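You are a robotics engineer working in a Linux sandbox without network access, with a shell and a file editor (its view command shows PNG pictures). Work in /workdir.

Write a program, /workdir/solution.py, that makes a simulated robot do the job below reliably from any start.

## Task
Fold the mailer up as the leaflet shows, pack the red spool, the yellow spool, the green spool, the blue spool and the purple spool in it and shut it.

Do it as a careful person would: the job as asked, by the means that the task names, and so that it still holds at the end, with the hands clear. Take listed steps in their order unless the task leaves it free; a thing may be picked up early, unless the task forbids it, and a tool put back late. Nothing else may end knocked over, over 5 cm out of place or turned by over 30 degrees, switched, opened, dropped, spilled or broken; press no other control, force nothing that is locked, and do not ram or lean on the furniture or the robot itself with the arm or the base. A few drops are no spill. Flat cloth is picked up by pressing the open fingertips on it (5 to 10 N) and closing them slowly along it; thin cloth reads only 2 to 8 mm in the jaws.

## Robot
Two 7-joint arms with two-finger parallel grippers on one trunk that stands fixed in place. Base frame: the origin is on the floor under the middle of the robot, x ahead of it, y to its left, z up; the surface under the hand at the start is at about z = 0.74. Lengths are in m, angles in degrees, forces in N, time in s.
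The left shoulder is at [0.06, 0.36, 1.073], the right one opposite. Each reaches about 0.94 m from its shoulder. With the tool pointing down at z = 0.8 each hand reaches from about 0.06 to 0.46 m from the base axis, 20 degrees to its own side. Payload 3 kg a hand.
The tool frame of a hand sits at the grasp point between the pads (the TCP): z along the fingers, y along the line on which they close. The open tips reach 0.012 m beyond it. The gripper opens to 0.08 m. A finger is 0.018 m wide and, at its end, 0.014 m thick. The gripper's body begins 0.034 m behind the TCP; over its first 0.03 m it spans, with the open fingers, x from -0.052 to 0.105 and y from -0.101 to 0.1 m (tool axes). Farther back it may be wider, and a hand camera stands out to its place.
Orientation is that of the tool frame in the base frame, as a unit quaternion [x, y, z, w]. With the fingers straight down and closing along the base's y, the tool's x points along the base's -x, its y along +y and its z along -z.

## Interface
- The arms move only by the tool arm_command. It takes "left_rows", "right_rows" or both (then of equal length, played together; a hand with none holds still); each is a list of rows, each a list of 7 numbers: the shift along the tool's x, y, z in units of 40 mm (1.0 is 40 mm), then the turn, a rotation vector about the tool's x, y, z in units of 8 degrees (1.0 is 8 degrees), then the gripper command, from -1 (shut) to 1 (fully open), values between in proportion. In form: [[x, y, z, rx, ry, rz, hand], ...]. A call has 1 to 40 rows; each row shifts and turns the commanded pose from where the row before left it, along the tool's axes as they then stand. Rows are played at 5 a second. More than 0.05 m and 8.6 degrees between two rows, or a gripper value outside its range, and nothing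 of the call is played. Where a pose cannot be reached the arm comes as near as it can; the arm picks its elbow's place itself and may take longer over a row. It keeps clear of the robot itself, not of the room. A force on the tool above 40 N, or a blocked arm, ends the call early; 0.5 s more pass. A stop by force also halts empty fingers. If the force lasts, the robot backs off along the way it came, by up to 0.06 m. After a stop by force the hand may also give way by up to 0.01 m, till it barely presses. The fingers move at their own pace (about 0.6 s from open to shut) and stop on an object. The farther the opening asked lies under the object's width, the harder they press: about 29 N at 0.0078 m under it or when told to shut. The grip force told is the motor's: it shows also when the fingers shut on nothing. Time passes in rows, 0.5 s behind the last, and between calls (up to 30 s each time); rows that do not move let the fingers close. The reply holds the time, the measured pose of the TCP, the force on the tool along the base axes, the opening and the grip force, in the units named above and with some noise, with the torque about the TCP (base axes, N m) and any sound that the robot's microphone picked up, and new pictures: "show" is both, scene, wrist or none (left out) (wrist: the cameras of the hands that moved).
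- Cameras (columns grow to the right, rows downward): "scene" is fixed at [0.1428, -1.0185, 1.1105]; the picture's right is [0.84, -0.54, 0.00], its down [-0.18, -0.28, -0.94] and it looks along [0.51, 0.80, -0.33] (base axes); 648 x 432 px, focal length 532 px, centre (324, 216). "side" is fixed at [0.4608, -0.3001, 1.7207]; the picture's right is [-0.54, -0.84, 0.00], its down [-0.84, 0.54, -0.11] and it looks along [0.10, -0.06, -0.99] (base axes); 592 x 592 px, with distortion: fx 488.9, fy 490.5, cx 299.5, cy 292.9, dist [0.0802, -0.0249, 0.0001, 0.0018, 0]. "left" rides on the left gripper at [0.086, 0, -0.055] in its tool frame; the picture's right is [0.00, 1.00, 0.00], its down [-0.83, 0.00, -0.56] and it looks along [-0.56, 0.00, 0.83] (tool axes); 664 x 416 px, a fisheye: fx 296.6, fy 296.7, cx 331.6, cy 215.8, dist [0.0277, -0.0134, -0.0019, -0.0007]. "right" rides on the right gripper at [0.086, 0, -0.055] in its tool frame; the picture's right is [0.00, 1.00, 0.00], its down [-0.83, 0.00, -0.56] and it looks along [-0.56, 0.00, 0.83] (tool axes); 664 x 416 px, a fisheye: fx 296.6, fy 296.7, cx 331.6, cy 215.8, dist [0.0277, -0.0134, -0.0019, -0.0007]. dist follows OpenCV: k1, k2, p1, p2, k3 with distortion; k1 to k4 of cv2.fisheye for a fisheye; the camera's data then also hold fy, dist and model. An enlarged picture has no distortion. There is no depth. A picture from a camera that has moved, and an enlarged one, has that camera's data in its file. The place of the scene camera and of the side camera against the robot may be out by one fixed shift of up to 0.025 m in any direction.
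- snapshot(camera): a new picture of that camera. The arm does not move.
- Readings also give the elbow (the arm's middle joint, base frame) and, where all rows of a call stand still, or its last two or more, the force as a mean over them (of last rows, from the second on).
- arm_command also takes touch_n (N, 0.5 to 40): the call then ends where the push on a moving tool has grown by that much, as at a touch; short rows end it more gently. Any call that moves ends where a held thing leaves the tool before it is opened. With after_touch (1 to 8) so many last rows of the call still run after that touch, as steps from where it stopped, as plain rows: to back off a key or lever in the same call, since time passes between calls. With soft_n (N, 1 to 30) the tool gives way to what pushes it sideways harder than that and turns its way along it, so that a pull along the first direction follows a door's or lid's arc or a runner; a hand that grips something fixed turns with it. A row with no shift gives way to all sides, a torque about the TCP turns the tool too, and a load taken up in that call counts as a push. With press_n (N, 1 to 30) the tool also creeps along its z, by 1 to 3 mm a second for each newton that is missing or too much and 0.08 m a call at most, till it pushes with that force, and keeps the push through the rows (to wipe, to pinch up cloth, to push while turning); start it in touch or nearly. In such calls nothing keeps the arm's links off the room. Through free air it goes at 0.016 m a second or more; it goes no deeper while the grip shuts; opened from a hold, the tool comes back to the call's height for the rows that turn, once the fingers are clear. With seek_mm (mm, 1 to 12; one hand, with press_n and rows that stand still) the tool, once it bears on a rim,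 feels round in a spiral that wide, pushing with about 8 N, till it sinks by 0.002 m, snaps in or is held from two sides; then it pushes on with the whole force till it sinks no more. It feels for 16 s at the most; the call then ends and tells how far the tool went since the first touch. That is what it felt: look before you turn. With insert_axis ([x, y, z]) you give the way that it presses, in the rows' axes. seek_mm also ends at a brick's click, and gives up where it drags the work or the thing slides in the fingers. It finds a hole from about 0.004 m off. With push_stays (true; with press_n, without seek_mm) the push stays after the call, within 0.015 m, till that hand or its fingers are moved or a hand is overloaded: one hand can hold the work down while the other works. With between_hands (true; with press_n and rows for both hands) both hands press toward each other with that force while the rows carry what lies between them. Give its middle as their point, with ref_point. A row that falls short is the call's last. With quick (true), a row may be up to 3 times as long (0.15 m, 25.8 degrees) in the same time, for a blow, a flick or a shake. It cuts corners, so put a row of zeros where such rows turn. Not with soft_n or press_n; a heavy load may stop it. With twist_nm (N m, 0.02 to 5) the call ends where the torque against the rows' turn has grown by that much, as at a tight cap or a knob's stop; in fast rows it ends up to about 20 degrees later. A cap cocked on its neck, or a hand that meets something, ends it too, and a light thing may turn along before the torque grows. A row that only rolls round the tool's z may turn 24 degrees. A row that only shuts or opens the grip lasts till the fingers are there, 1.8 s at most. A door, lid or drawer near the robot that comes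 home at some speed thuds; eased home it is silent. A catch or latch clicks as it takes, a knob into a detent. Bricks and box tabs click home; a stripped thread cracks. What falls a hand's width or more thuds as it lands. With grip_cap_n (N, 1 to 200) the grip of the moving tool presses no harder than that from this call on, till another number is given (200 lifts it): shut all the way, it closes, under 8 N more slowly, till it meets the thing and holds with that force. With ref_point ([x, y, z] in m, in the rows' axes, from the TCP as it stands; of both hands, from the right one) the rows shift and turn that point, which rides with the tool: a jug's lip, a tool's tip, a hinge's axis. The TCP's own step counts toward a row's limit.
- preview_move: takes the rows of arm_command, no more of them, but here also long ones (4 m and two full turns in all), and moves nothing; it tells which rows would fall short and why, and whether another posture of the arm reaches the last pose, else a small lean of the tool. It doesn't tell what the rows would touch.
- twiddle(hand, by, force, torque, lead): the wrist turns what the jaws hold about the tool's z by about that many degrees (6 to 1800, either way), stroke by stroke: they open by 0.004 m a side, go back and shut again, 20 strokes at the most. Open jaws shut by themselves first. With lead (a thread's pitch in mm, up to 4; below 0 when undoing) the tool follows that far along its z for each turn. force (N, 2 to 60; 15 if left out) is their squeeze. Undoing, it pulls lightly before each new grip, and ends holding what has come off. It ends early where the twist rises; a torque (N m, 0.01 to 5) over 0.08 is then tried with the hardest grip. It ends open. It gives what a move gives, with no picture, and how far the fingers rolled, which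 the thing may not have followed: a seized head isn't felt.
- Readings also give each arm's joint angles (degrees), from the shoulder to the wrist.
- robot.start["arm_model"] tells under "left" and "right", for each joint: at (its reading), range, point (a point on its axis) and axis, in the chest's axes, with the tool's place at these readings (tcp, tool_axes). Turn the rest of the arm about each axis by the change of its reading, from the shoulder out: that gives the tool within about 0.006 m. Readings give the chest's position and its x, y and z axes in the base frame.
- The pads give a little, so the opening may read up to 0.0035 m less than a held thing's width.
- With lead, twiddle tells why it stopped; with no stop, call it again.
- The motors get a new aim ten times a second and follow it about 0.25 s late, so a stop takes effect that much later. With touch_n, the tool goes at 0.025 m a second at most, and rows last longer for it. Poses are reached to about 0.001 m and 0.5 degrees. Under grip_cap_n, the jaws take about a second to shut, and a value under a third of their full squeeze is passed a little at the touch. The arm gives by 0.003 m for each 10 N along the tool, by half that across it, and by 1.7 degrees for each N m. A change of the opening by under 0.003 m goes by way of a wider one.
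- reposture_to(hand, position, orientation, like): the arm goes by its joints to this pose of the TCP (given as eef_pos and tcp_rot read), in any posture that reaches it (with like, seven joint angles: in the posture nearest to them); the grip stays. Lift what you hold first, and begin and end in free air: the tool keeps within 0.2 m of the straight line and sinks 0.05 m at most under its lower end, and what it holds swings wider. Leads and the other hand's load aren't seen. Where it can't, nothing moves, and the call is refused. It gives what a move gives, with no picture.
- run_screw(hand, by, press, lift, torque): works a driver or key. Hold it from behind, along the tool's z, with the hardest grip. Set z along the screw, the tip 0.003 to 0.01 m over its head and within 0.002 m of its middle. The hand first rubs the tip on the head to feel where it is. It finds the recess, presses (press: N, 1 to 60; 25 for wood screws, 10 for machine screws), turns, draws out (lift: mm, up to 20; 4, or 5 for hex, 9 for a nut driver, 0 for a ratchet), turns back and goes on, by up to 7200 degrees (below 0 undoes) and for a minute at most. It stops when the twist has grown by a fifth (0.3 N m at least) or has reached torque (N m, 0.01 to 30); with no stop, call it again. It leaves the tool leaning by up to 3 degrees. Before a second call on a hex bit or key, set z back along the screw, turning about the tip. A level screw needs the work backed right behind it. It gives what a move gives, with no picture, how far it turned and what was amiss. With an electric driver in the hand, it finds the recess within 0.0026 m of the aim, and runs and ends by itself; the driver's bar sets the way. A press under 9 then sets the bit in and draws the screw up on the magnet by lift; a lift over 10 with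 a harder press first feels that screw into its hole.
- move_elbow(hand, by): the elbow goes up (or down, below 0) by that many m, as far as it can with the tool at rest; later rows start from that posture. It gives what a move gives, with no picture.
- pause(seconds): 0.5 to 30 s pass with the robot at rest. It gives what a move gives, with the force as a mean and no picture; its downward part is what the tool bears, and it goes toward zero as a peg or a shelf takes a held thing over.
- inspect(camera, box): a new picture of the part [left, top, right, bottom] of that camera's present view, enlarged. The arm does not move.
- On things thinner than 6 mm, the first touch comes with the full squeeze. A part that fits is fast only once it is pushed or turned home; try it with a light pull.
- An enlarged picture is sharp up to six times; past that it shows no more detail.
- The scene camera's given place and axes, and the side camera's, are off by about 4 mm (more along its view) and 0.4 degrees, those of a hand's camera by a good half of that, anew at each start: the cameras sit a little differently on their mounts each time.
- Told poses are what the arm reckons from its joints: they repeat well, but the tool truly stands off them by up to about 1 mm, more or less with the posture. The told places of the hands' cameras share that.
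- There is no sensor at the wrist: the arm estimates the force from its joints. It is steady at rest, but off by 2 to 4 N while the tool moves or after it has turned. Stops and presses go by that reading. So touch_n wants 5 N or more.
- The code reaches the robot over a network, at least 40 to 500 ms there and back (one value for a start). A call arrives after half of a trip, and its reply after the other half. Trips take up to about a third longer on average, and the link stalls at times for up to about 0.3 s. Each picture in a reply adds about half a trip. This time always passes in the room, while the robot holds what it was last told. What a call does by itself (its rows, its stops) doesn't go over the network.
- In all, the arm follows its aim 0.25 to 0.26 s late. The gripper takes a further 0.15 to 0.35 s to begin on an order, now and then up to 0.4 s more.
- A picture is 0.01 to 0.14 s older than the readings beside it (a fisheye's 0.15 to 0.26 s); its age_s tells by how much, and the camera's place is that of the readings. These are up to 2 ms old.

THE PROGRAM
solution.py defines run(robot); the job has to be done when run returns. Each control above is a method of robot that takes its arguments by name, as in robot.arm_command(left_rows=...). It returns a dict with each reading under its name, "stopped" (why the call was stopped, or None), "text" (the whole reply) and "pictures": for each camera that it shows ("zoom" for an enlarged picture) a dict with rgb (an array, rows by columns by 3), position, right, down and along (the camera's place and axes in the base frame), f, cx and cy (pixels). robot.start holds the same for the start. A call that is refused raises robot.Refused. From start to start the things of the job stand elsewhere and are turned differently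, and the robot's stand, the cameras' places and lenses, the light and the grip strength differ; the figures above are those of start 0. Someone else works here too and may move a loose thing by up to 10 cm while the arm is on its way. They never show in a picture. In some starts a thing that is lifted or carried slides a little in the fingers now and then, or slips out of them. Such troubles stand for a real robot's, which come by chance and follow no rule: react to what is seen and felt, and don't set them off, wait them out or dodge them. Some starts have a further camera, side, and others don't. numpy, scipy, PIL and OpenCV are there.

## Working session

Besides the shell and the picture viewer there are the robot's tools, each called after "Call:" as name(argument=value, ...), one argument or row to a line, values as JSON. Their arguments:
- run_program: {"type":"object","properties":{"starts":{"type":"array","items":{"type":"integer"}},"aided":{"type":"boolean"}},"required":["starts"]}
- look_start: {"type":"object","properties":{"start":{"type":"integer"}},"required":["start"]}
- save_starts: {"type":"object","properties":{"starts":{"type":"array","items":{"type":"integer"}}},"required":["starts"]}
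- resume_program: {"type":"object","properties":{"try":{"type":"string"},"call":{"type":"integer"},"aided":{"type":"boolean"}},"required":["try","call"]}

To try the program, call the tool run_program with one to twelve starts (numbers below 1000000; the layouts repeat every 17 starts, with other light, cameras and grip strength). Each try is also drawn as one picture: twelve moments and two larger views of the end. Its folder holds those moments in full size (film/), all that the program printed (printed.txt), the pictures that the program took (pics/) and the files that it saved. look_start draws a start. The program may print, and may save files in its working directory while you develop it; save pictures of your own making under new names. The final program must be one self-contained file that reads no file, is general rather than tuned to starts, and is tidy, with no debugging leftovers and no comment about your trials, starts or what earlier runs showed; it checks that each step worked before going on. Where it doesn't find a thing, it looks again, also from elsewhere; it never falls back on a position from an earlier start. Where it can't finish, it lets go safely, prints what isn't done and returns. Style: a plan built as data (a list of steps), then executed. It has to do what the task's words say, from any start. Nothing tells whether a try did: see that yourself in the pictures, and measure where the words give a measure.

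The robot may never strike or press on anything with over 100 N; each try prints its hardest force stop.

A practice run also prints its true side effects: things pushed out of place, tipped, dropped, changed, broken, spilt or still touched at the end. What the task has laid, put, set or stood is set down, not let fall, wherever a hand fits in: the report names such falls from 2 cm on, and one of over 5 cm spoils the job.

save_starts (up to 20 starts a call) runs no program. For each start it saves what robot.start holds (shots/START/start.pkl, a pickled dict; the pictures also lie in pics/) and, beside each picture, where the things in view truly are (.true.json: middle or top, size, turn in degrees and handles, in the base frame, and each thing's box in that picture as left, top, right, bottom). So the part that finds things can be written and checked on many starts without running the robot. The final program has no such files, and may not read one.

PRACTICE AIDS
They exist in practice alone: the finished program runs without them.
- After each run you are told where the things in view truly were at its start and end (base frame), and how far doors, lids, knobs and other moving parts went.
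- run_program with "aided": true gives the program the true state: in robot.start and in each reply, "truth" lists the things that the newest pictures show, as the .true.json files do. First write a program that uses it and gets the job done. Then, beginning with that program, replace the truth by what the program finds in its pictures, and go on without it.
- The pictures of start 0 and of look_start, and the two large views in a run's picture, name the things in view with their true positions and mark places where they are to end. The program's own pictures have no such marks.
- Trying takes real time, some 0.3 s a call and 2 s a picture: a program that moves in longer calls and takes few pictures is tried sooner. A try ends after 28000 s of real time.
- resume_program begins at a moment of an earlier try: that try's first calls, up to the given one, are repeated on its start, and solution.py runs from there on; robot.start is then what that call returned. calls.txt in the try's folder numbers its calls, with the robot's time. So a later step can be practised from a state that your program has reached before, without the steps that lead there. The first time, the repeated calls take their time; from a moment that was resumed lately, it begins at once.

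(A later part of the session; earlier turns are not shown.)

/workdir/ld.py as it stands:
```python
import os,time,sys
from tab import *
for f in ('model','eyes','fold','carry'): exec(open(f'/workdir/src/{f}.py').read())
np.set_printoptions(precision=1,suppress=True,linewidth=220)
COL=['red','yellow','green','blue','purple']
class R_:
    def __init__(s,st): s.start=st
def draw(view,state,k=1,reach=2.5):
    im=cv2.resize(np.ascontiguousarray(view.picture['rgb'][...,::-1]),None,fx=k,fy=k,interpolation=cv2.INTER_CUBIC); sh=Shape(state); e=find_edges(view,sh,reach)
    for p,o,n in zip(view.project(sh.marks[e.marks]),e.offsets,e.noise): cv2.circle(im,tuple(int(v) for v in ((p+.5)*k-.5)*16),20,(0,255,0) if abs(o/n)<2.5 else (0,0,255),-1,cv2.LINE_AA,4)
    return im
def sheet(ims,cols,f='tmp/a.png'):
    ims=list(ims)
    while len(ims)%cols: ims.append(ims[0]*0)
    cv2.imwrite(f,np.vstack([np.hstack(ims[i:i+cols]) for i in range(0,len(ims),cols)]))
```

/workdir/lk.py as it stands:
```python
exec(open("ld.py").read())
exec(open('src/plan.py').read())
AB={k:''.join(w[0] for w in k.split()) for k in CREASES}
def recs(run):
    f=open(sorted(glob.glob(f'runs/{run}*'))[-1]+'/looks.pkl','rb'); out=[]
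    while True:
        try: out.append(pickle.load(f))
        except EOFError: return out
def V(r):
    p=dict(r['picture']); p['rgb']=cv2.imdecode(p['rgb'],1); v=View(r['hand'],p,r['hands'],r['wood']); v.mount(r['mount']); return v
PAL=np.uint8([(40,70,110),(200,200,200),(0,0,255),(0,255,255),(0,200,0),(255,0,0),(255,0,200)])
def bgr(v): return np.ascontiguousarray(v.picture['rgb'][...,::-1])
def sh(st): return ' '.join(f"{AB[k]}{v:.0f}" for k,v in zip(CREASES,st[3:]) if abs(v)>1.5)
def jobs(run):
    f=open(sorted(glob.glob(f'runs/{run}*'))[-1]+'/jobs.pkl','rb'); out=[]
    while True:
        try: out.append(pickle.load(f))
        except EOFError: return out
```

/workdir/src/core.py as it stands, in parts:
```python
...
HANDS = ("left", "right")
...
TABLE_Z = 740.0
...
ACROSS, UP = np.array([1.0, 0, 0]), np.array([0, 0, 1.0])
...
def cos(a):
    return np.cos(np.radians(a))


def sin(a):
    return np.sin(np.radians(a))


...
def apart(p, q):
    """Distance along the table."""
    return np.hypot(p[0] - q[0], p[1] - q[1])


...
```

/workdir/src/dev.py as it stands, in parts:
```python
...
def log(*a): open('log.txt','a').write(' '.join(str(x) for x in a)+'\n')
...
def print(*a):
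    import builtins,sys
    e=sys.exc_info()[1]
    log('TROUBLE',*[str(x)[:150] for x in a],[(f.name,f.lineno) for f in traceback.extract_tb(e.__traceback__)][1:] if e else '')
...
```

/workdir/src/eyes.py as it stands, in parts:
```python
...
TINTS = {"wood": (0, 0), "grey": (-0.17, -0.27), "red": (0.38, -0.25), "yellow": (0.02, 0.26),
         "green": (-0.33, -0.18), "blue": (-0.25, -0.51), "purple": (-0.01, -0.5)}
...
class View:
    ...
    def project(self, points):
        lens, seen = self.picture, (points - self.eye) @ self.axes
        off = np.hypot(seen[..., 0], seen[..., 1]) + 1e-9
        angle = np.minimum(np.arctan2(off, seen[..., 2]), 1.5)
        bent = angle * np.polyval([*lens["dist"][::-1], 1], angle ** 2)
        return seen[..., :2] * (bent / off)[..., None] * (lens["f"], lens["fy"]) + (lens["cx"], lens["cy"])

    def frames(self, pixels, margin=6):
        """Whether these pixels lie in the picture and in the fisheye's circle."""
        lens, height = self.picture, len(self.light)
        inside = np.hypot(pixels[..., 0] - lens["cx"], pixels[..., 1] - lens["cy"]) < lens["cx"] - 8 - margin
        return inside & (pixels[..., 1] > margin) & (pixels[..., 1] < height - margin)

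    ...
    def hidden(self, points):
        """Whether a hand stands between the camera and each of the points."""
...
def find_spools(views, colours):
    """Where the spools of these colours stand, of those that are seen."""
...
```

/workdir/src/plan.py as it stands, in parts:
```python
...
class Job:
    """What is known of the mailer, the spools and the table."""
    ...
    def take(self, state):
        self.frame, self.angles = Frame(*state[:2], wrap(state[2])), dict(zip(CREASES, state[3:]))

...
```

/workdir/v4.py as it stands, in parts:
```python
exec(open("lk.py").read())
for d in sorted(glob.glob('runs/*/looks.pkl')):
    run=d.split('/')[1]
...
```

Call:
resume_program(
  try="055_start106",
  call=152,
  aided=true,
)

```text
start 106: the program ran to its end; ended at 361 s after 15 calls; force stops 0; side effects: sample box back is still touched; sample box lid is still touched; picture: runs/057_start106/film.png
truly, at the start (base frame, m): mailer middle [0.587, -0.38, 0.741], turned -87.0 degrees; red spool middle [0.352, -0.516, 0.751], turned -60.0 degrees; mailer inside top [0.589, -0.38, 0.743], turned -87.0 degrees; yellow spool middle [0.621, -0.616, 0.751], turned -124.0 degrees; green spool middle [0.451, -0.551, 0.751], turned 124.0 degrees; blue spool middle [0.522, -0.064, 0.751], turned 173.0 degrees; purple spool middle [0.444, -0.237, 0.751], turned -148.0 degrees; mailer right front ear middle [0.502, -0.499, 0.741], turned to -0.0 degrees (shut 90.0, open 0.0); mailer inner wall middle [0.447, -0.388, 0.741], turned to 0.0 degrees (shut 90.0, open 0.0); mailer wall top middle [0.472, -0.387, 0.741], turned to -0.0 degrees (shut 90.0, open 0.0); mailer front wall middle [0.498, -0.385, 0.741], turned to -0.0 degrees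 (shut 90.0, open 0.0); mailer right side middle [0.594, -0.494, 0.741], turned to 0.0 degrees (shut 90.0, open 0.0); mailer left front ear middle [0.489, -0.271, 0.741], turned to -0.0 degrees (shut 90.0, open 0.0); mailer right back ear middle [0.682, -0.488, 0.741], turned to 0.0 degrees (shut 90.0, open 0.0); mailer back wall middle [0.676, -0.374, 0.741], turned to -0.0 degrees (shut 90.0, open 0.0); mailer left side middle [0.58, -0.266, 0.741], turned to 0.0 degrees (shut 90.0, open 0.0)
truly, at the end (base frame, m): mailer middle [0.485, -0.184, 0.742], turned -92.0 degrees; red spool middle [0.352, -0.516, 0.751], turned -60.0 degrees; mailer inside top [0.487, -0.184, 0.743], turned -92.0 degrees; yellow spool middle [0.621, -0.616, 0.751], turned -124.0 degrees; green spool middle [0.451, -0.551, 0.751], turned 124.0 degrees; blue spool middle [0.53, 0.028, 0.751], turned 172.0 degrees; purple spool middle [0.424, 0.032, 0.751], turned -147.0 degrees; mailer wall top middle [0.422, -0.182, 0.787], turned to 86.2 degrees (shut 90.0, open 0.0); mailer right back ear middle [0.546, -0.252, 0.764], turned to 89.8 degrees (shut 90.0, open 0.0); mailer inner wall middle [0.426, -0.182, 0.765], turned to 92.9 degrees (shut 90.0, open 0.0); mailer front wall middle [0.418, -0.182, 0.764], turned to 89.3 degrees (shut 90.0, open 0.0); mailer back wall middle [0.575, -0.187, 0.741], turned to -0.2 degrees (shut 90.0, open 0.0); mailer left front ear middle [0.424, -0.118, 0.765], turned to 89.6 degrees (shut 90.0, open 0.0); mailer right lid wing middle [0.658, -0.293, 0.742], turned to 0.6 degrees (shut 90.0, open 0.0); mailer lid middle [0.658, -0.189, 0.742], turned to 0.4 degrees (shut 90.0, open 0.0); mailer right side middle [0.482, -0.276, 0.764], turned to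 89.0 degrees (shut 90.0, open 0.0)
truly, parts that move: mailer right front ear turns from 90 (shut) to 0 (open) degrees: -0 at the start, -0 to -0 on the way, -0 at the end; mailer inner wall turns from 90 (shut) to 0 (open) degrees: 0 at the start, 0 to 110.9 on the way, 92.9 at the end; mailer wall top turns from 90 (shut) to 0 (open) degrees: -0 at the start, -0 to 86.2 on the way, 86.2 at the end; mailer front wall turns from 90 (shut) to 0 (open) degrees: -0 at the start, -0 to 90.6 on the way, 89.3 at the end; mailer right side turns from 90 (shut) to 0 (open) degrees: 0 at the start, 0 to 89 on the way, 89 at the end; mailer left front ear turns from 90 (shut) to 0 (open) degrees: -0 at the start, -0 to 90.8 on the way, 89.6 at the end; mailer right back ear turns from 90 (shut) to 0 (open) degrees: 0 at the start, 0 to 89.8 on the way, 89.8 at the end; mailer back wall turns from 90 (shut) to 0 (open) degrees: -0 at the start, -0.2 to 0.8 on the way, -0.2 at the end
```

```bash
cd /workdir && ./lg 057 | cut -d'|' -f1,2; for s in 100 103 104 107; do ./lg 055_start$s | sed -n '/## roll/,/## raise/p' | tail -n +9 | cut -d'|' -f1,2 | cut -c1-110; done
```

```text
## seat the tabs 152
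 .153 325s 486 90.0 69.6 110.5 e89.6 94.0 tab -60.1 2.4 t0 | [-7 -64 5] F[-8 2 11] o9 j-33 
 .154 328s 486 89.8 70.5 107.7 e89.6 94.0 tab -58.5 2.4 t1 | [-7 -64 6] F[-3 6 -3] o12 j-33 
 .155 330s 486 90.0 72.1 108.1 e89.6 94.0 tab -60.1 2.1 t0 | [-7 -64 4] F[-7 1 10] o9 j-32 
 .156 333s 486 89.6 70.8 106.5 e89.6 94.0 tab -57.8 2.4 t1 | [-7 -63 6] F[-1 7 -4] o12 j-33 
 .157 336s 485 90.0 71.2 109.0 e89.6 94.0 tab -60.1 2.2 t0 | [-7 -63 4] F[-11 -1 15] o9 j-32 
 .158 338s 485 89.6 74.6 104.2 e89.6 94.0 tab -58.9 1.9 t1 | [-7 -63 6] F[-4 3 -3] o12 j-32 
 .159 341s 485 89.8 76.8 103.7 e89.6 94.0 tab -60.2 1.6 t0 | [-7 -63 4] F[-8 -2 10] o9 j-33 
 .160 344s 485 89.5 77.4 101.5 e89.6 94.0 tab -58.9 1.6 t1 | [-8 -63 6] F[-5 3 -2] o12 j-32 
 .161 346s 485 90.0 78.5 102.0 e89.6 94.0 tab -60.1 1.4 t0 | [-8 -63 4] F[-8 -0 11] o9 j-33 
 .162 349s 485 89.5 78.5 100.4 e89.6 94.0 tab -58.8 1.5 t1 | [-8 -63 6] F[-5 4 -4] o11 j-32 
 .163 352s 485 89.8 79.8 100.8 e89.6 94.0 tab -60.2 1.2 t0 | [-8 -63 4] F[-9 -1 9] o9 j-32 
 .164 354s 485 89.5 79.6 99.4 e89.6 94.0 tab -58.9 1.3 t1 | [-8 -63 6] F[-4 3 -4] o11 j-32 
 .165 358s 485 89.4 79.6 99.3 e89.6 94.0 tab -58.8 1.3 t0 | [-8 -63 64] F[-5 2 -3] o0 j-29 
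 TEXT heard: click, click
 .166 360s 485 90.6 85.0 94.1 e90.8 94.0 tab -58.9 0.5 t0 | [-7 -62 49] F[-12 -3 24] o0 j-30 
 .167 361s 485 89.3 86.2 92.9 e89.6 94.0 tab -58.9 0.6 t0 | [-8 -64 64] F[-4 1 -3] o0 j-29 
 look160 lr 0.70 err [0.1 0.9 0.1] 484,-181,-5 fw83 wt57 iw13 ls78 lfe94 rs81 rfe94
 .161 294s 484,-182,-5 wt98 iw50 t0 | [-6 -51 9] F[2 -1 7] o32 j-24 
 .162 296s 484,-181,-5 wt72 iw108 t0 | [-6 -62 9] F[-1 -1 6] o9 j-24 
## seat the tabs 162 296
 TEXT heard: click, click
 .163 304s 484,-181,-5 wt83 iw96 t0 | [-6 -62 65] F[0 -0 0] o0 j-22 
## raise the back wall and the lid 163 304
 look130 lr 0.92 err [-0 0.6 0.2] 485,-178,0 fw73 wt64 iw19 ls79 lfe94 rs79 rbe93 rfe94
 .131 243s 485,-179,0 wt97 iw51 t0 | [-6 -52 9] F[2 0 5] o32 j-13 
 .132 246s 485,-179,0 wt71 iw109 t0 | [-6 -63 6] F[2 4 1] o9 j-14 
## seat the tabs 132 246
 .133 253s 485,-179,0 wt70 iw108 t0 | [-7 -62 65] F[2 1 -1] o0 j-11 
 .134 256s 485,-179,0 wt70 iw108 t0 | [-6 -63 8] F[3 2 1] o50 j-13 
 TEXT heard: click, click
 .135 263s 485,-179,0 wt83 iw96 t0 | [-6 -63 64] F[0 -0 -3] o0 j-12 
## raise the back wall and the lid 135 263
 look167 lr 0.79 err [0.5 0.4 -0.1] 481,-202,-3 fw75 wt63 iw16 ls78 lfe93 rs79 rfe94
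 .168 308s 481,-202,-3 wt98 iw51 t0 | [-6 -52 10] F[-2 -3 6] o31 j-49 
 .169 310s 481,-202,-3 wt72 iw109 t0 | [-7 -64 7] F[-5 -3 3] o9 j-51 
## seat the tabs 169 310
 TEXT heard: click, click
 .170 318s 481,-202,-3 wt83 iw96 t0 | [-7 -63 65] F[-1 -2 -2] o0 j-46 
## raise the back wall and the lid 170 318
 look121 lr 0.73 err [-1.6 -0.3 0.6] 476,-182,1 fw78 wt51 iw12 ls75 lfe93 rs80 rfe94
 .122 233s 478,-182,0 wt98 iw49 t0 | [-5 -53 10] F[0 1 6] o32 j-19 
 .123 235s 477,-182,1 wt72 iw108 t0 | [-6 -63 9] F[0 2 4] o9 j-19 
## seat the tabs 123 235
 TEXT heard: click, click
 .124 243s 477,-183,1 wt81 iw98 t0 | [-8 -63 65] F[-1 1 0] o0 j-17 
## raise the back wall and the lid 124 243
```

```bash
cd /workdir && cat >> lk.py <<'E'
_recs=recs
def recs(run): return [r for r in _recs(run) if 'picture' in r]
def locs(run):
    R=_recs(run); out=[]
    for i,r in enumerate(R):
        if 'locate' in r: out.append((r,[q for q in R[:i] if 'picture' in q][-r['locate']:]))
    return out
def mkjob(g,cl,st):
    j=Job.__new__(Job); j.cluttered=cl; j.mounts={h:np.zeros(6) for h in HANDS}
    for r in g: j.mounts[r['hand']]=r['mount']
    j.take(st); return j
E
./lg 055_start100 | sed -n '/## pack the yellow/,/TROUBLE/p' | cut -c1-150; ./lg 055_start104 | grep -E '^ box|^## pack'; ./lg 055_start101 | sed -n '/## bring/,/TROUBLE/p' | cut -c1-170; cat > tmp/e.py <<'E'
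exec(open("lk.py").read())
R=[r for r in recs('055_start100') if 'yellow' in r['step']][:3]
R=R[1:]+[r for r in recs('055_start104') if 'green' in r['step']][4:6]
sheet([im for r in R for im in (bgr(V(r)),PAL[V(r).kind])],2)
im=cv2.imread('tmp/a.png'); cv2.imwrite('tmp/a.png',cv2.resize(im,None,fx=.75,fy=.75,interpolation=cv2.INTER_AREA))
E
python3 tmp/e.py
```

```text
## pack the yellow spool 210 426
 .211 428s 475,-182,-6 wt83 bw38 lw58 rw104 t0 | [-255 1 200] F[1 1 2] o80 j-3 | [256 4 200] F[1 -1 2] o80 j-1
 .212 429s 475,-182,-6 wt83 bw38 lw58 rw104 t0 | [-255 1 200] F[1 1 2] o80 j-3 | [256 4 200] F[2 -1 2] o80 j-1
 look214 lr 0.73 err [3.1 -0.3 0.2] 478,-182,-6 fw87 bw40 l3 f57 ls94 lbe95 lw100 rs94 rbe96 rw43
 box r[-56 -7] y[344 196] g[340 271] b[-219 107] p[-215 32]
 .215 432s 475,-182,-6 wt83 iw96 bw38 f51 lw58 rw104 t0 | [-255 1 200] F[1 1 3] o80 j-3 | [343 198 73] F[1 -0 2] o64 j3
 spools r green[-0.2 -2.4]
TROUBLE Couldn't pack the yellow spool: the yellow spool isn't to be seen [('pack', 1016), ('pick', 946), ('require', 1161)]
## pack the red spool 201 416
 box r[395 -72] y[413 -9] g[-210 -66] b[-230 10] p[-214 83]
 box r[-57 -5] y[418 -9] g[-210 -67] b[-230 9] p[-215 82]
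## pack the yellow spool 217 439
 box r[-57 -4] y[419 -10] g[-211 -67] b[-230 9] p[-215 82]
 box r[-65 -4] y[-5 -6] g[-211 -67] b[-231 9] p[-215 81]
## pack the green spool 235 462
 box r[-65 -5] y[-5 -7] g[-211 -68] b[-232 8] p[-216 81]
 box r[-65 -5] y[-9 -7] g[34 -7] b[-231 8] p[-216 80]
 box r[-35 -4] y[-8 -6] g[58 -6] b[-231 9] p[-215 82]
## pack the blue spool 265 505
 box r[-63 -3] y[-6 -5] g[56 -6] b[-231 10] p[-215 82]
 box r[-65 -3] y[-10 -6] g[34 -6] b[24 33] p[-215 82]
## pack the purple spool 281 528
 box r[-36 -4] y[-9 -6] g[58 -6] b[25 34] p[-215 82]
 box r[-34 -3] y[-8 -7] g[59 -7] b[23 33] p[-25 30]
## bring the blank between the hands 6 6
 .7 9s 546,-307,159 t0 | [232 31 290] F[-1 -3 -3] o80 j-14 | [-277 -153 215] F[-0 0 0] o70 j1
 .8 12s 546,-307,159 t0 | [221 39 75] F[-0 -2 -1] o64 j-17 | [-277 -153 215] F[-1 1 -1] o70 j1
 spools l blue[-0.7 1.5]
 .10 15s 546,-307,159 t0 | [223 39 6] F[-2 -1 -2] o37 j-18 | [-277 -153 215] F[-2 1 1] o70 j1
 .11 17s 546,-307,159 t0 | [381 76 39] F[-1 -1 -3] o37 j-17 | [-277 -153 215] F[0 -1 0] o70 j1
 .12 19s 546,-307,159 t0 | [381 75 7] F[-0 -2 1] o37 j-20 | [-277 -153 215] F[-2 -0 -1] o70 j1
 .13 22s 546,-307,159 t0 | [381 76 74] F[-1 -2 -1] o45 j-17 | [-277 -153 215] F[-2 -0 1] o70 j1
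 .14 23s 546,-307,159 t0 | [381 75 90] F[-0 -1 -1] o70 j-16 | [-277 -153 215] F[-3 0 0] o70 j1
 spools l blue[-0.8 0.9]
 .16 25s 546,-307,159 t0 | [464 205 215] F[-1 -2 -2] o70 j1 | [-276 -153 216] F[1 -0 -0] o70 j1
 .17 29s 546,-307,159 t0 | [465 206 215] F[-1 -4 -1] o70 j1 | [233 -165 73] F[-1 -1 0] o64 j-5
 spools r purple[-0 0.1]
 .19 33s 546,-307,159 t0 | [465 206 215] F[-0 -4 -1] o70 j1 | [231 -167 6] F[-1 2 0] o37 j-6
 TEXT right hand out of reach, approached as far as the arm can: row 11 (row 11: the arm would meet the other arm; short by 0.012 m and 0.0 degrees)
 .20 37s 546,-307,159 t0 | [465 206 215] F[-1 -3 -3] o70 j1 | [446 73 37] F[-2 -1 1] o37 j-63
TROUBLE Couldn't bring the blank between the hands: a pose is out of reach [('bring_blank', 1122), ('park', 990), ('put', 972), ('carry', 966), ('move', 163), ('play', 14
```

View /workdir/tmp/a.png

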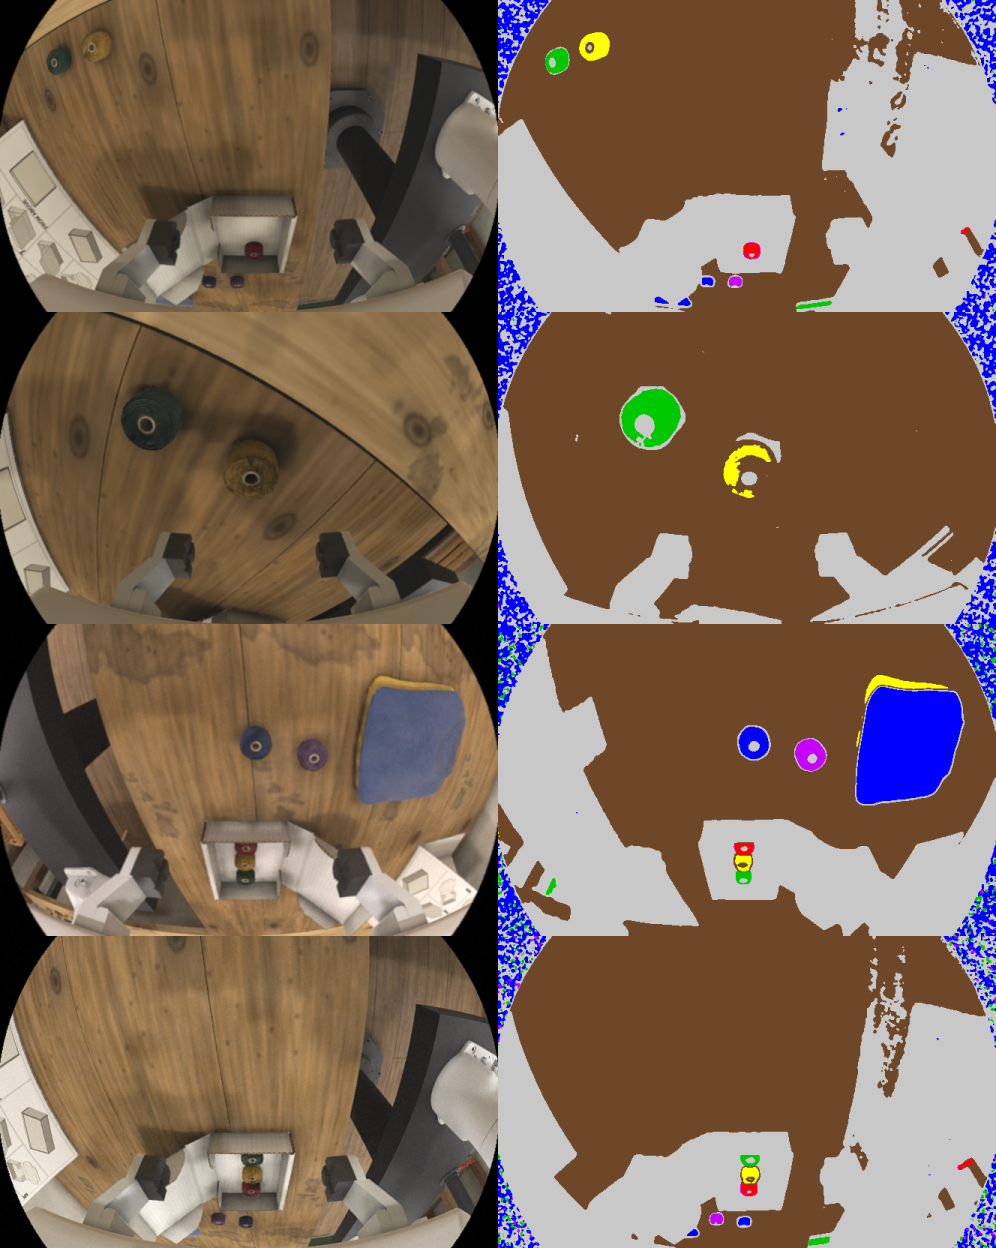

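```bash
cd /workdir && cat > v5.py <<'E'
exec(open("lk.py").read())
import matplotlib; matplotlib.use('Agg'); import matplotlib.pyplot as plt
fig,ax=plt.subplots(1,2,figsize=(13,6.5)); A=np.arange(0,360,6)
def ring(c,r,z): return np.c_[c[0]+r*cos(A),c[1]+r*sin(A),0*A+z]
for d in sorted(glob.glob('runs/*/looks.pkl')):
    run=d.split('/')[1]
    if run[:3] not in ('041','050','055'): continue
    for r in recs(run):
        if not r['step'].startswith(('find','bring','pack')): continue
        v=V(r); rgb=np.float32(v.picture['rgb']); tint=-np.diff(np.log(cv2.GaussianBlur(rgb,(0,0),1.3)+4),axis=2)
        for c,p in r['spools'].items():
            if apart(p,v.eye)>.8*v.eye[2] or v.hidden((p-TABLE_Z*UP)[None])[0]: continue
            a,b=v.project(ring(p,12,p[2]-740+10)),v.project(ring(p,42,0))
            if not v.frames(b).all(): continue
            ta,tb=[np.median(tint[q[:,1].astype(int),q[:,0].astype(int)],0) for q in (a,b)]
            m='o' if v.eye[2]<170 else '+'
            ax[0].plot(*(ta-v.wood),m,color={'yellow':'gold'}.get(c,c),ms=4); ax[0].plot(*(tb-v.wood),m,color='saddlebrown',ms=3)
            ax[1].plot(*(ta-tb),m,color={'yellow':'gold'}.get(c,c),ms=4)
            if c=='yellow' and m=='o': print(run,*[f'{x:.2f}' for x in (*(ta-v.wood),*(tb-v.wood),*v.wood)],np.median(rgb[a[:,1].astype(int),a[:,0].astype(int)],0))
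for k,t in TINTS.items(): ax[0].plot(*t,'k*')
for a in ax: a.grid(); a.set_aspect(1)
plt.tight_layout(); plt.savefig('tmp/a.png',dpi=80)
E
python3 v5.py
```

```text
Traceback (most recent call last):
  File "/workdir/v5.py", line 2, in <module>
    import matplotlib; matplotlib.use('Agg'); import matplotlib.pyplot as plt
    ^^^^^^^^^^^^^^^^^
ModuleNotFoundError: No module named 'matplotlib'
```

```bash
cd /workdir && python3 - <<'E'
s=open('v5.py').read()
s=s.replace("import matplotlib; matplotlib.use('Agg'); import matplotlib.pyplot as plt\n","""IM=np.full((700,1200,3),255,np.uint8); CC=dict(zip(TINTS,PAL.tolist())); CC['yellow']=[0,190,230]
def dot(k,t,c,big): cv2.circle(IM,(int(300+600*k+t[0]*500),int(280-t[1]*500)),3 if big else 1,CC.get(c,(0,0,0)),1 if big else -1)
for k in (0,1):
    for g in np.arange(-.8,.81,.2):
        cv2.line(IM,(600*k,int(280-g*500)),(600*k+590,int(280-g*500)),(220,220,220)); 
        if abs(g)<.5: cv2.line(IM,(int(300+600*k+g*500),0),(int(300+600*k+g*500),700),(220,220,220))
""").replace("fig,ax=plt.subplots(1,2,figsize=(13,6.5)); ","")
i=s.index("            ax[0].plot"); j=s.index("            if c=='yellow'")
s=s[:i]+"            dot(0,ta-v.wood,c,m=='o'); dot(0,tb-v.wood,'wood',m=='o'); dot(1,ta-tb,c,m=='o')\n"+s[j:]
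s=s[:s.index("for k,t in TINTS")]+"for k,t in TINTS.items(): dot(0,t,'k',1)\ncv2.imwrite('tmp/a.png',IM)\n"
open('v5.py','w').write(s)
E
python3 v5.py
```

```text
041_start26 0.04 0.26 0.04 0.04 0.17 0.34 [88.  70.  35.5]
041_start31 0.00 0.10 0.00 -0.00 0.23 0.40 [70. 53. 30.]
050_start28 0.05 0.27 0.03 0.03 0.22 0.36 [85.5 64.  31.5]
050_start28 0.04 0.28 0.03 0.04 0.22 0.36 [83. 64. 31.]
050_start28 0.03 0.16 0.03 0.03 0.22 0.36 [72.5 55.5 30. ]
050_start28 0.01 0.10 -0.15 -0.25 0.22 0.36 [61.  47.  27.5]
050_start28 0.01 0.10 -0.15 -0.25 0.22 0.36 [65. 52. 31.]
050_start28 0.01 0.17 -0.16 -0.27 0.21 0.37 [87.  71.  37.5]
050_start28 0.02 0.17 -0.16 -0.27 0.21 0.37 [81. 64. 36.]
050_start28 0.01 0.18 -0.16 -0.27 0.21 0.37 [94.5 76.  42. ]
050_start28 -0.00 0.12 -0.17 -0.28 0.21 0.37 [73.  58.  33.5]
050_start28 -0.00 0.13 -0.18 -0.27 0.21 0.37 [73.  58.5 34. ]
050_start28 -0.01 0.11 -0.17 -0.29 0.21 0.37 [69.  55.  31.5]
050_start28 -0.01 0.11 -0.17 -0.29 0.21 0.37 [61.5 50.  29. ]
050_start29 0.01 0.23 -0.00 -0.01 0.17 0.40 [100.   82.5  42. ]
050_start29 0.01 0.25 -0.00 -0.01 0.17 0.40 [91.5 76.  38. ]
050_start29 0.00 0.17 -0.01 -0.01 0.17 0.40 [79.  65.  34.5]
050_start29 0.01 0.22 -0.19 -0.31 0.17 0.40 [84.5 70.  35. ]
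050_start29 0.01 0.20 -0.19 -0.31 0.17 0.40 [88.5 74.  38. ]
050_start29 0.01 0.21 -0.18 -0.31 0.20 0.41 [94.  75.5 39. ]
050_start29 0.01 0.20 -0.18 -0.30 0.20 0.41 [84. 68. 36.]
050_start29 0.01 0.23 -0.18 -0.31 0.20 0.41 [93.  74.5 38.5]
050_start29 0.01 0.24 -0.18 -0.31 0.20 0.41 [89.5 69.5 33.5]
050_start31 0.00 0.11 0.00 -0.00 0.23 0.40 [78.  60.5 35. ]
050_start31 0.01 0.12 0.00 -0.00 0.23 0.40 [69. 53. 29.]
050_start31 0.01 0.16 -0.18 -0.27 0.23 0.40 [67.5 52.  28. ]
050_start31 0.00 0.15 -0.17 -0.27 0.23 0.40 [61.5 47.  26. ]
050_start31 0.00 0.13 -0.17 -0.27 0.16 0.32 [68.5 58.  36. ]
050_start31 0.00 0.15 -0.17 -0.27 0.16 0.32 [64.5 54.5 33. ]
050_start31 0.01 0.20 -0.17 -0.28 0.16 0.32 [71.  57.5 33. ]
050_start31 0.01 0.20 -0.17 -0.28 0.16 0.32 [68.  56.  31.5]
055_start100 0.02 0.18 0.02 0.01 0.23 0.39 [85.5 66.  35. ]
055_start100 0.01 0.11 0.02 0.01 0.23 0.39 [77.  61.5 34. ]
055_start100 0.00 0.10 0.02 0.01 0.23 0.39 [65. 51. 29.]
055_start100 -0.00 0.08 0.01 0.00 0.23 0.39 [75.5 59.  35. ]
055_start103 0.02 0.19 0.01 0.00 0.20 0.42 [103.  82.  43.]
055_start104 0.01 0.22 0.00 0.00 0.23 0.38 [110.5  87.   46. ]
055_start104 0.01 0.24 0.01 0.01 0.23 0.38 [106.5  82.5  43. ]
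055_start104 0.01 0.25 0.00 0.01 0.23 0.38 [130.  100.5  52.5]
055_start104 0.00 0.18 0.00 0.01 0.23 0.38 [105.5  81.5  44. ]
055_start107 0.00 0.17 0.00 -0.00 0.24 0.40 [87.5 66.  36.5]
```

```bash
cd /workdir && cat > v6.py <<'E'
exec(open("lk.py").read())
R=[]
for d in sorted(glob.glob('runs/*/looks.pkl')):
    run=d.split('/')[1]
    if run[:3] not in ('041','050','055'): continue
    for r in recs(run):
        if r['step'].startswith(('bring','pack')) and 'yellow' in r['spools']:
            e=np.array(r['picture']['position'])*1e3
            if e[2]<910 and apart(e,r['spools']['yellow'])<100: R.append((run,r))
ims=[]
for run,r in R:
    p=r['spools']['yellow']; row=[]; out=[]
    for y in ((0.02,0.26),(-0.03,0.13),(-0.04,0.1)):
        TINTS['yellow']=y; v=V(r); c=tuple(v.project(p-TABLE_Z*UP))
        if not row: row.append(cv2.getRectSubPix(bgr(v),(120,120),c))
        row.append(cv2.getRectSubPix(PAL[v.kind],(120,120),c)); s=find_spools([v],['yellow']); out.append(f"{apart(s['yellow'],p):.1f}" if s else '-')
    ims.append(np.vstack(row)); print(run[-3:],*out,end=' | ')
sheet(ims,12)
E
python3 v6.py
```

```text
t19 - - - | t19 - - - | t20 - - - | t26 2.4 2.9 3.0 | t31 - 3.2 2.6 | t31 5.2 3.5 2.5 | t31 0.4 0.8 0.9 | t20 - - - | t20 - - - | t20 - - - | t28 1.8 4.2 5.0 | t28 1.3 2.0 2.6 | t28 1.2 1.2 1.2 | t28 1.4 1.1 0.8 | t28 3.8 2.2 2.0 | t28 - 2.9 2.7 | t28 - 2.4 2.2 | t28 5.0 4.1 4.1 | t28 5.2 4.6 4.6 | t28 6.9 5.6 5.5 | t28 408.7 409.7 8.5 | t28 410.9 8.9 8.4 | t28 411.1 411.7 8.5 | t28 412.1 7.8 7.5 | t29 0.8 0.5 0.5 | t29 0.5 0.3 0.3 | t29 0.4 0.3 0.3 | t29 3.4 2.2 1.9 | t29 2.2 2.6 2.7 | t29 2.2 2.8 2.8 | t29 3.1 2.1 2.0 | t29 3.2 2.0 1.8 | t29 2.0 1.5 1.5 | t29 2.3 1.9 1.7 | t31 - 2.5 1.9 | t31 - 2.8 2.3 | t31 0.3 0.8 0.8 | t31 4.8 2.9 2.4 | t31 3.9 2.9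 2.9 | t31 3.8 2.7 2.7 | t31 247.0 246.2 246.2 | t31 246.8 245.9 245.9 | t31 248.3 5.2 4.8 | t31 247.7 4.3 3.8 | 100 0.8 0.8 0.9 | 100 - 427.9 427.9 | 100 - 433.5 433.5 | 100 - 431.2 430.8 | 103 5.4 7.6 8.3 | 103 1.9 0.2 0.2 | 104 1.8 1.9 2.0 | 104 1.3 1.4 1.5 | 104 1.3 1.6 1.6 | 104 1.7 1.6 1.6 | 104 - - - | 104 - - - | 104 1.3 1.2 1.3 | 104 0.7 0.6 0.7 | 104 3.8 1.7 1.4 | 107 3.9 2.4 1.9 | 
```

View /workdir/tmp/a.png

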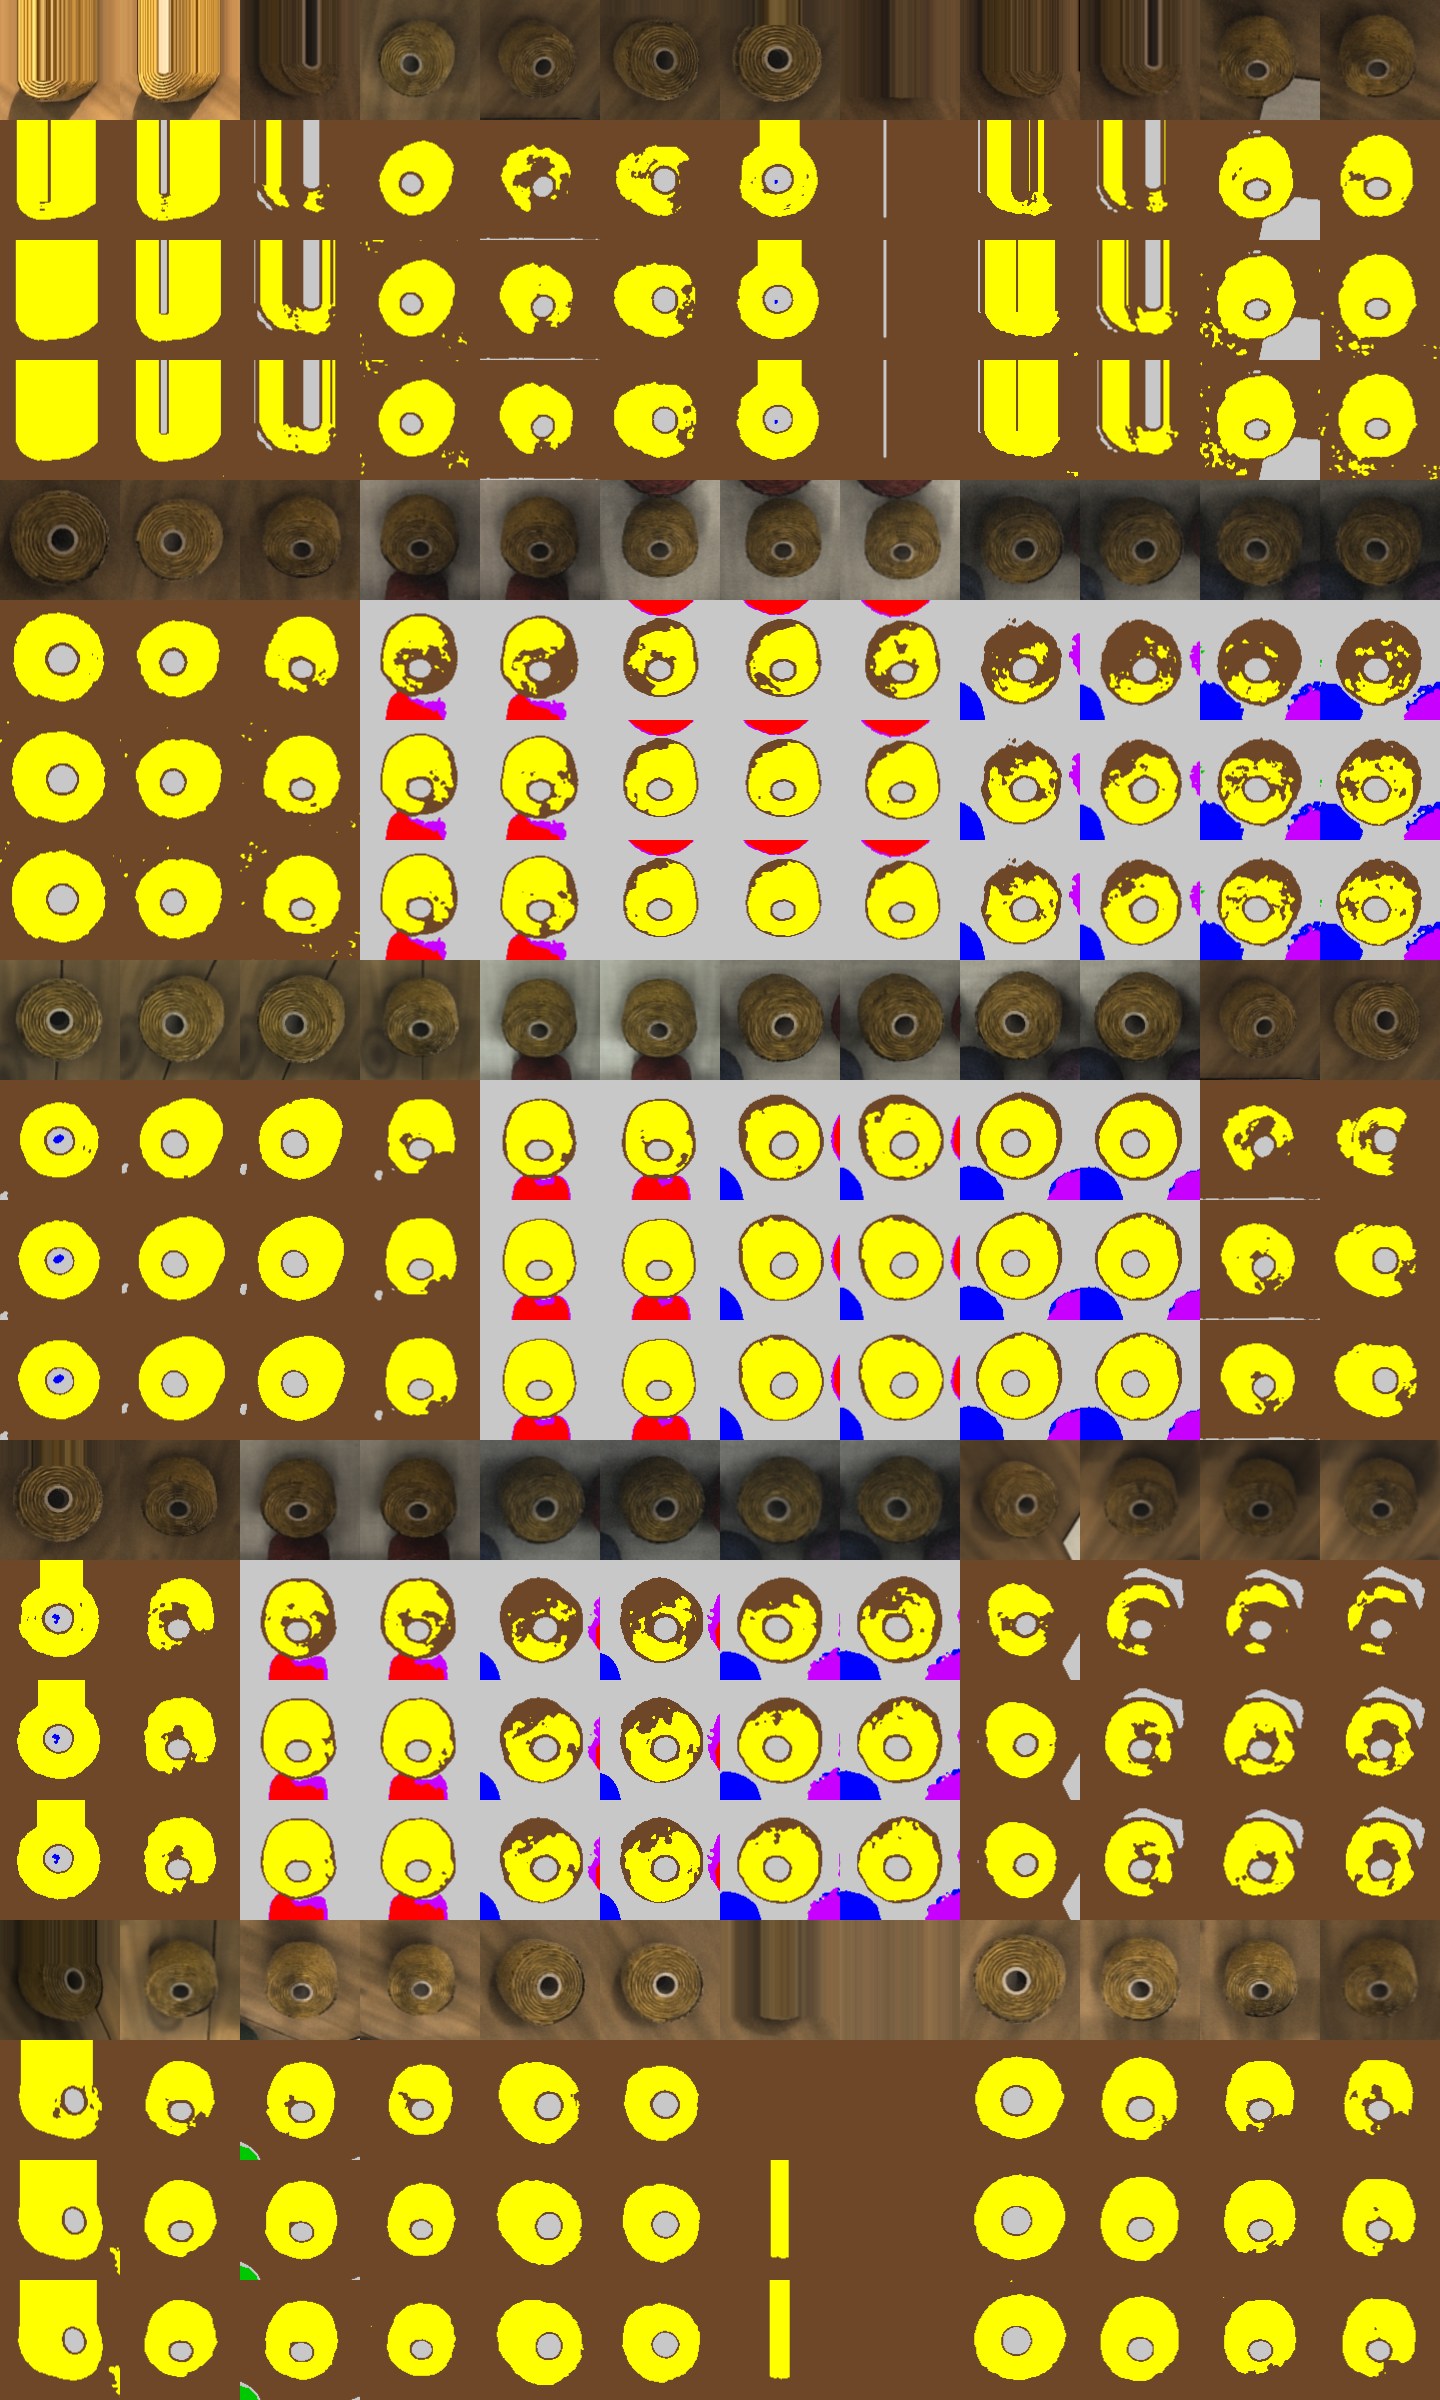

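```bash
cd /workdir && cat > tmp/e.py <<'E'
exec(open("v6.py").read().split('ims=[]')[0])
for run,r in R[::4]+R[45:47]:
    v=V(r); rgb=cv2.GaussianBlur(np.float32(v.picture['rgb']),(0,0),1.3)[:280,90:570].reshape(-1,3); k=v.kind[:280,90:570].ravel()==0
    w=rgb[k]; out=[]
    for lo in (25,35,45,60,80,100,130):
        q=w[(w[:,1]>lo)&(w[:,1]<lo*1.25)]
        if len(q)>150: m=q.mean(0); out.append(f"{m[1]:.0f}:{np.log(m[0]/m[1]):.2f},{np.log(m[1]/m[2]):.2f}")
    print(run,'min',np.percentile(rgb.min(1),.05).round(),'corner',v.picture['rgb'][:8,:8].mean().round(1),*out)
E
python3 tmp/e.py
```

```text
041_start19 min 33.0 corner 0.9 53:0.27,0.43 69:0.28,0.46 91:0.29,0.48 110:0.30,0.49 149:0.31,0.53
041_start31 min 24.0 corner 0.6 42:0.22,0.34 52:0.23,0.37 69:0.24,0.42 82:0.24,0.43
050_start20 min 19.0 corner 0.9 29:0.29,0.33 40:0.29,0.38 52:0.30,0.42 66:0.31,0.46 89:0.28,0.43 107:0.28,0.43
050_start28 min 18.0 corner 1.2 29:0.22,0.32 40:0.24,0.36 52:0.26,0.41 66:0.26,0.43 87:0.21,0.38
050_start28 min 19.0 corner 0.9 40:0.22,0.37 51:0.22,0.33 68:0.23,0.32 85:0.21,0.27
050_start28 min 24.0 corner 1.0 40:0.18,0.34 51:0.20,0.36 67:0.22,0.39 85:0.22,0.39 113:0.21,0.30
050_start29 min 21.0 corner 0.3 40:0.18,0.29 52:0.16,0.33 69:0.17,0.39 88:0.18,0.42 106:0.18,0.43
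050_start29 min 21.0 corner 0.5 52:0.13,0.34 68:0.15,0.39 90:0.17,0.42 104:0.16,0.38
050_start29 min 23.0 corner 0.7 52:0.18,0.40 68:0.18,0.38 90:0.19,0.39 108:0.20,0.41
050_start31 min 22.0 corner 0.5 42:0.21,0.34 52:0.23,0.37 68:0.25,0.43 82:0.25,0.45
050_start31 min 22.0 corner 0.6 40:0.12,0.30 52:0.15,0.36 69:0.17,0.35 85:0.17,0.34
055_start100 min 26.0 corner 0.2 40:0.22,0.33 52:0.23,0.37 68:0.25,0.42 90:0.23,0.41 113:0.21,0.39 132:0.20,0.40
055_start103 min 15.0 corner 0.1 28:0.20,0.42 40:0.22,0.42 53:0.23,0.47 66:0.23,0.47 89:0.19,0.43 109:0.19,0.43 152:0.15,0.41
055_start104 min 25.0 corner 0.9 52:0.24,0.36 69:0.22,0.37 91:0.23,0.39 111:0.23,0.38 140:0.19,0.36
055_start104 min 28.0 corner 0.7 40:0.23,0.28 52:0.22,0.31 70:0.22,0.32 92:0.23,0.38 109:0.23,0.37 142:0.19,0.35
055_start100 min 25.0 corner 0.2 40:0.21,0.31 51:0.23,0.39 69:0.25,0.41 86:0.25,0.42 114:0.22,0.40 139:0.20,0.39
055_start100 min 22.0 corner 0.3 40:0.23,0.36 51:0.24,0.40 69:0.26,0.43 91:0.24,0.41 108:0.22,0.40 135:0.20,0.40
```

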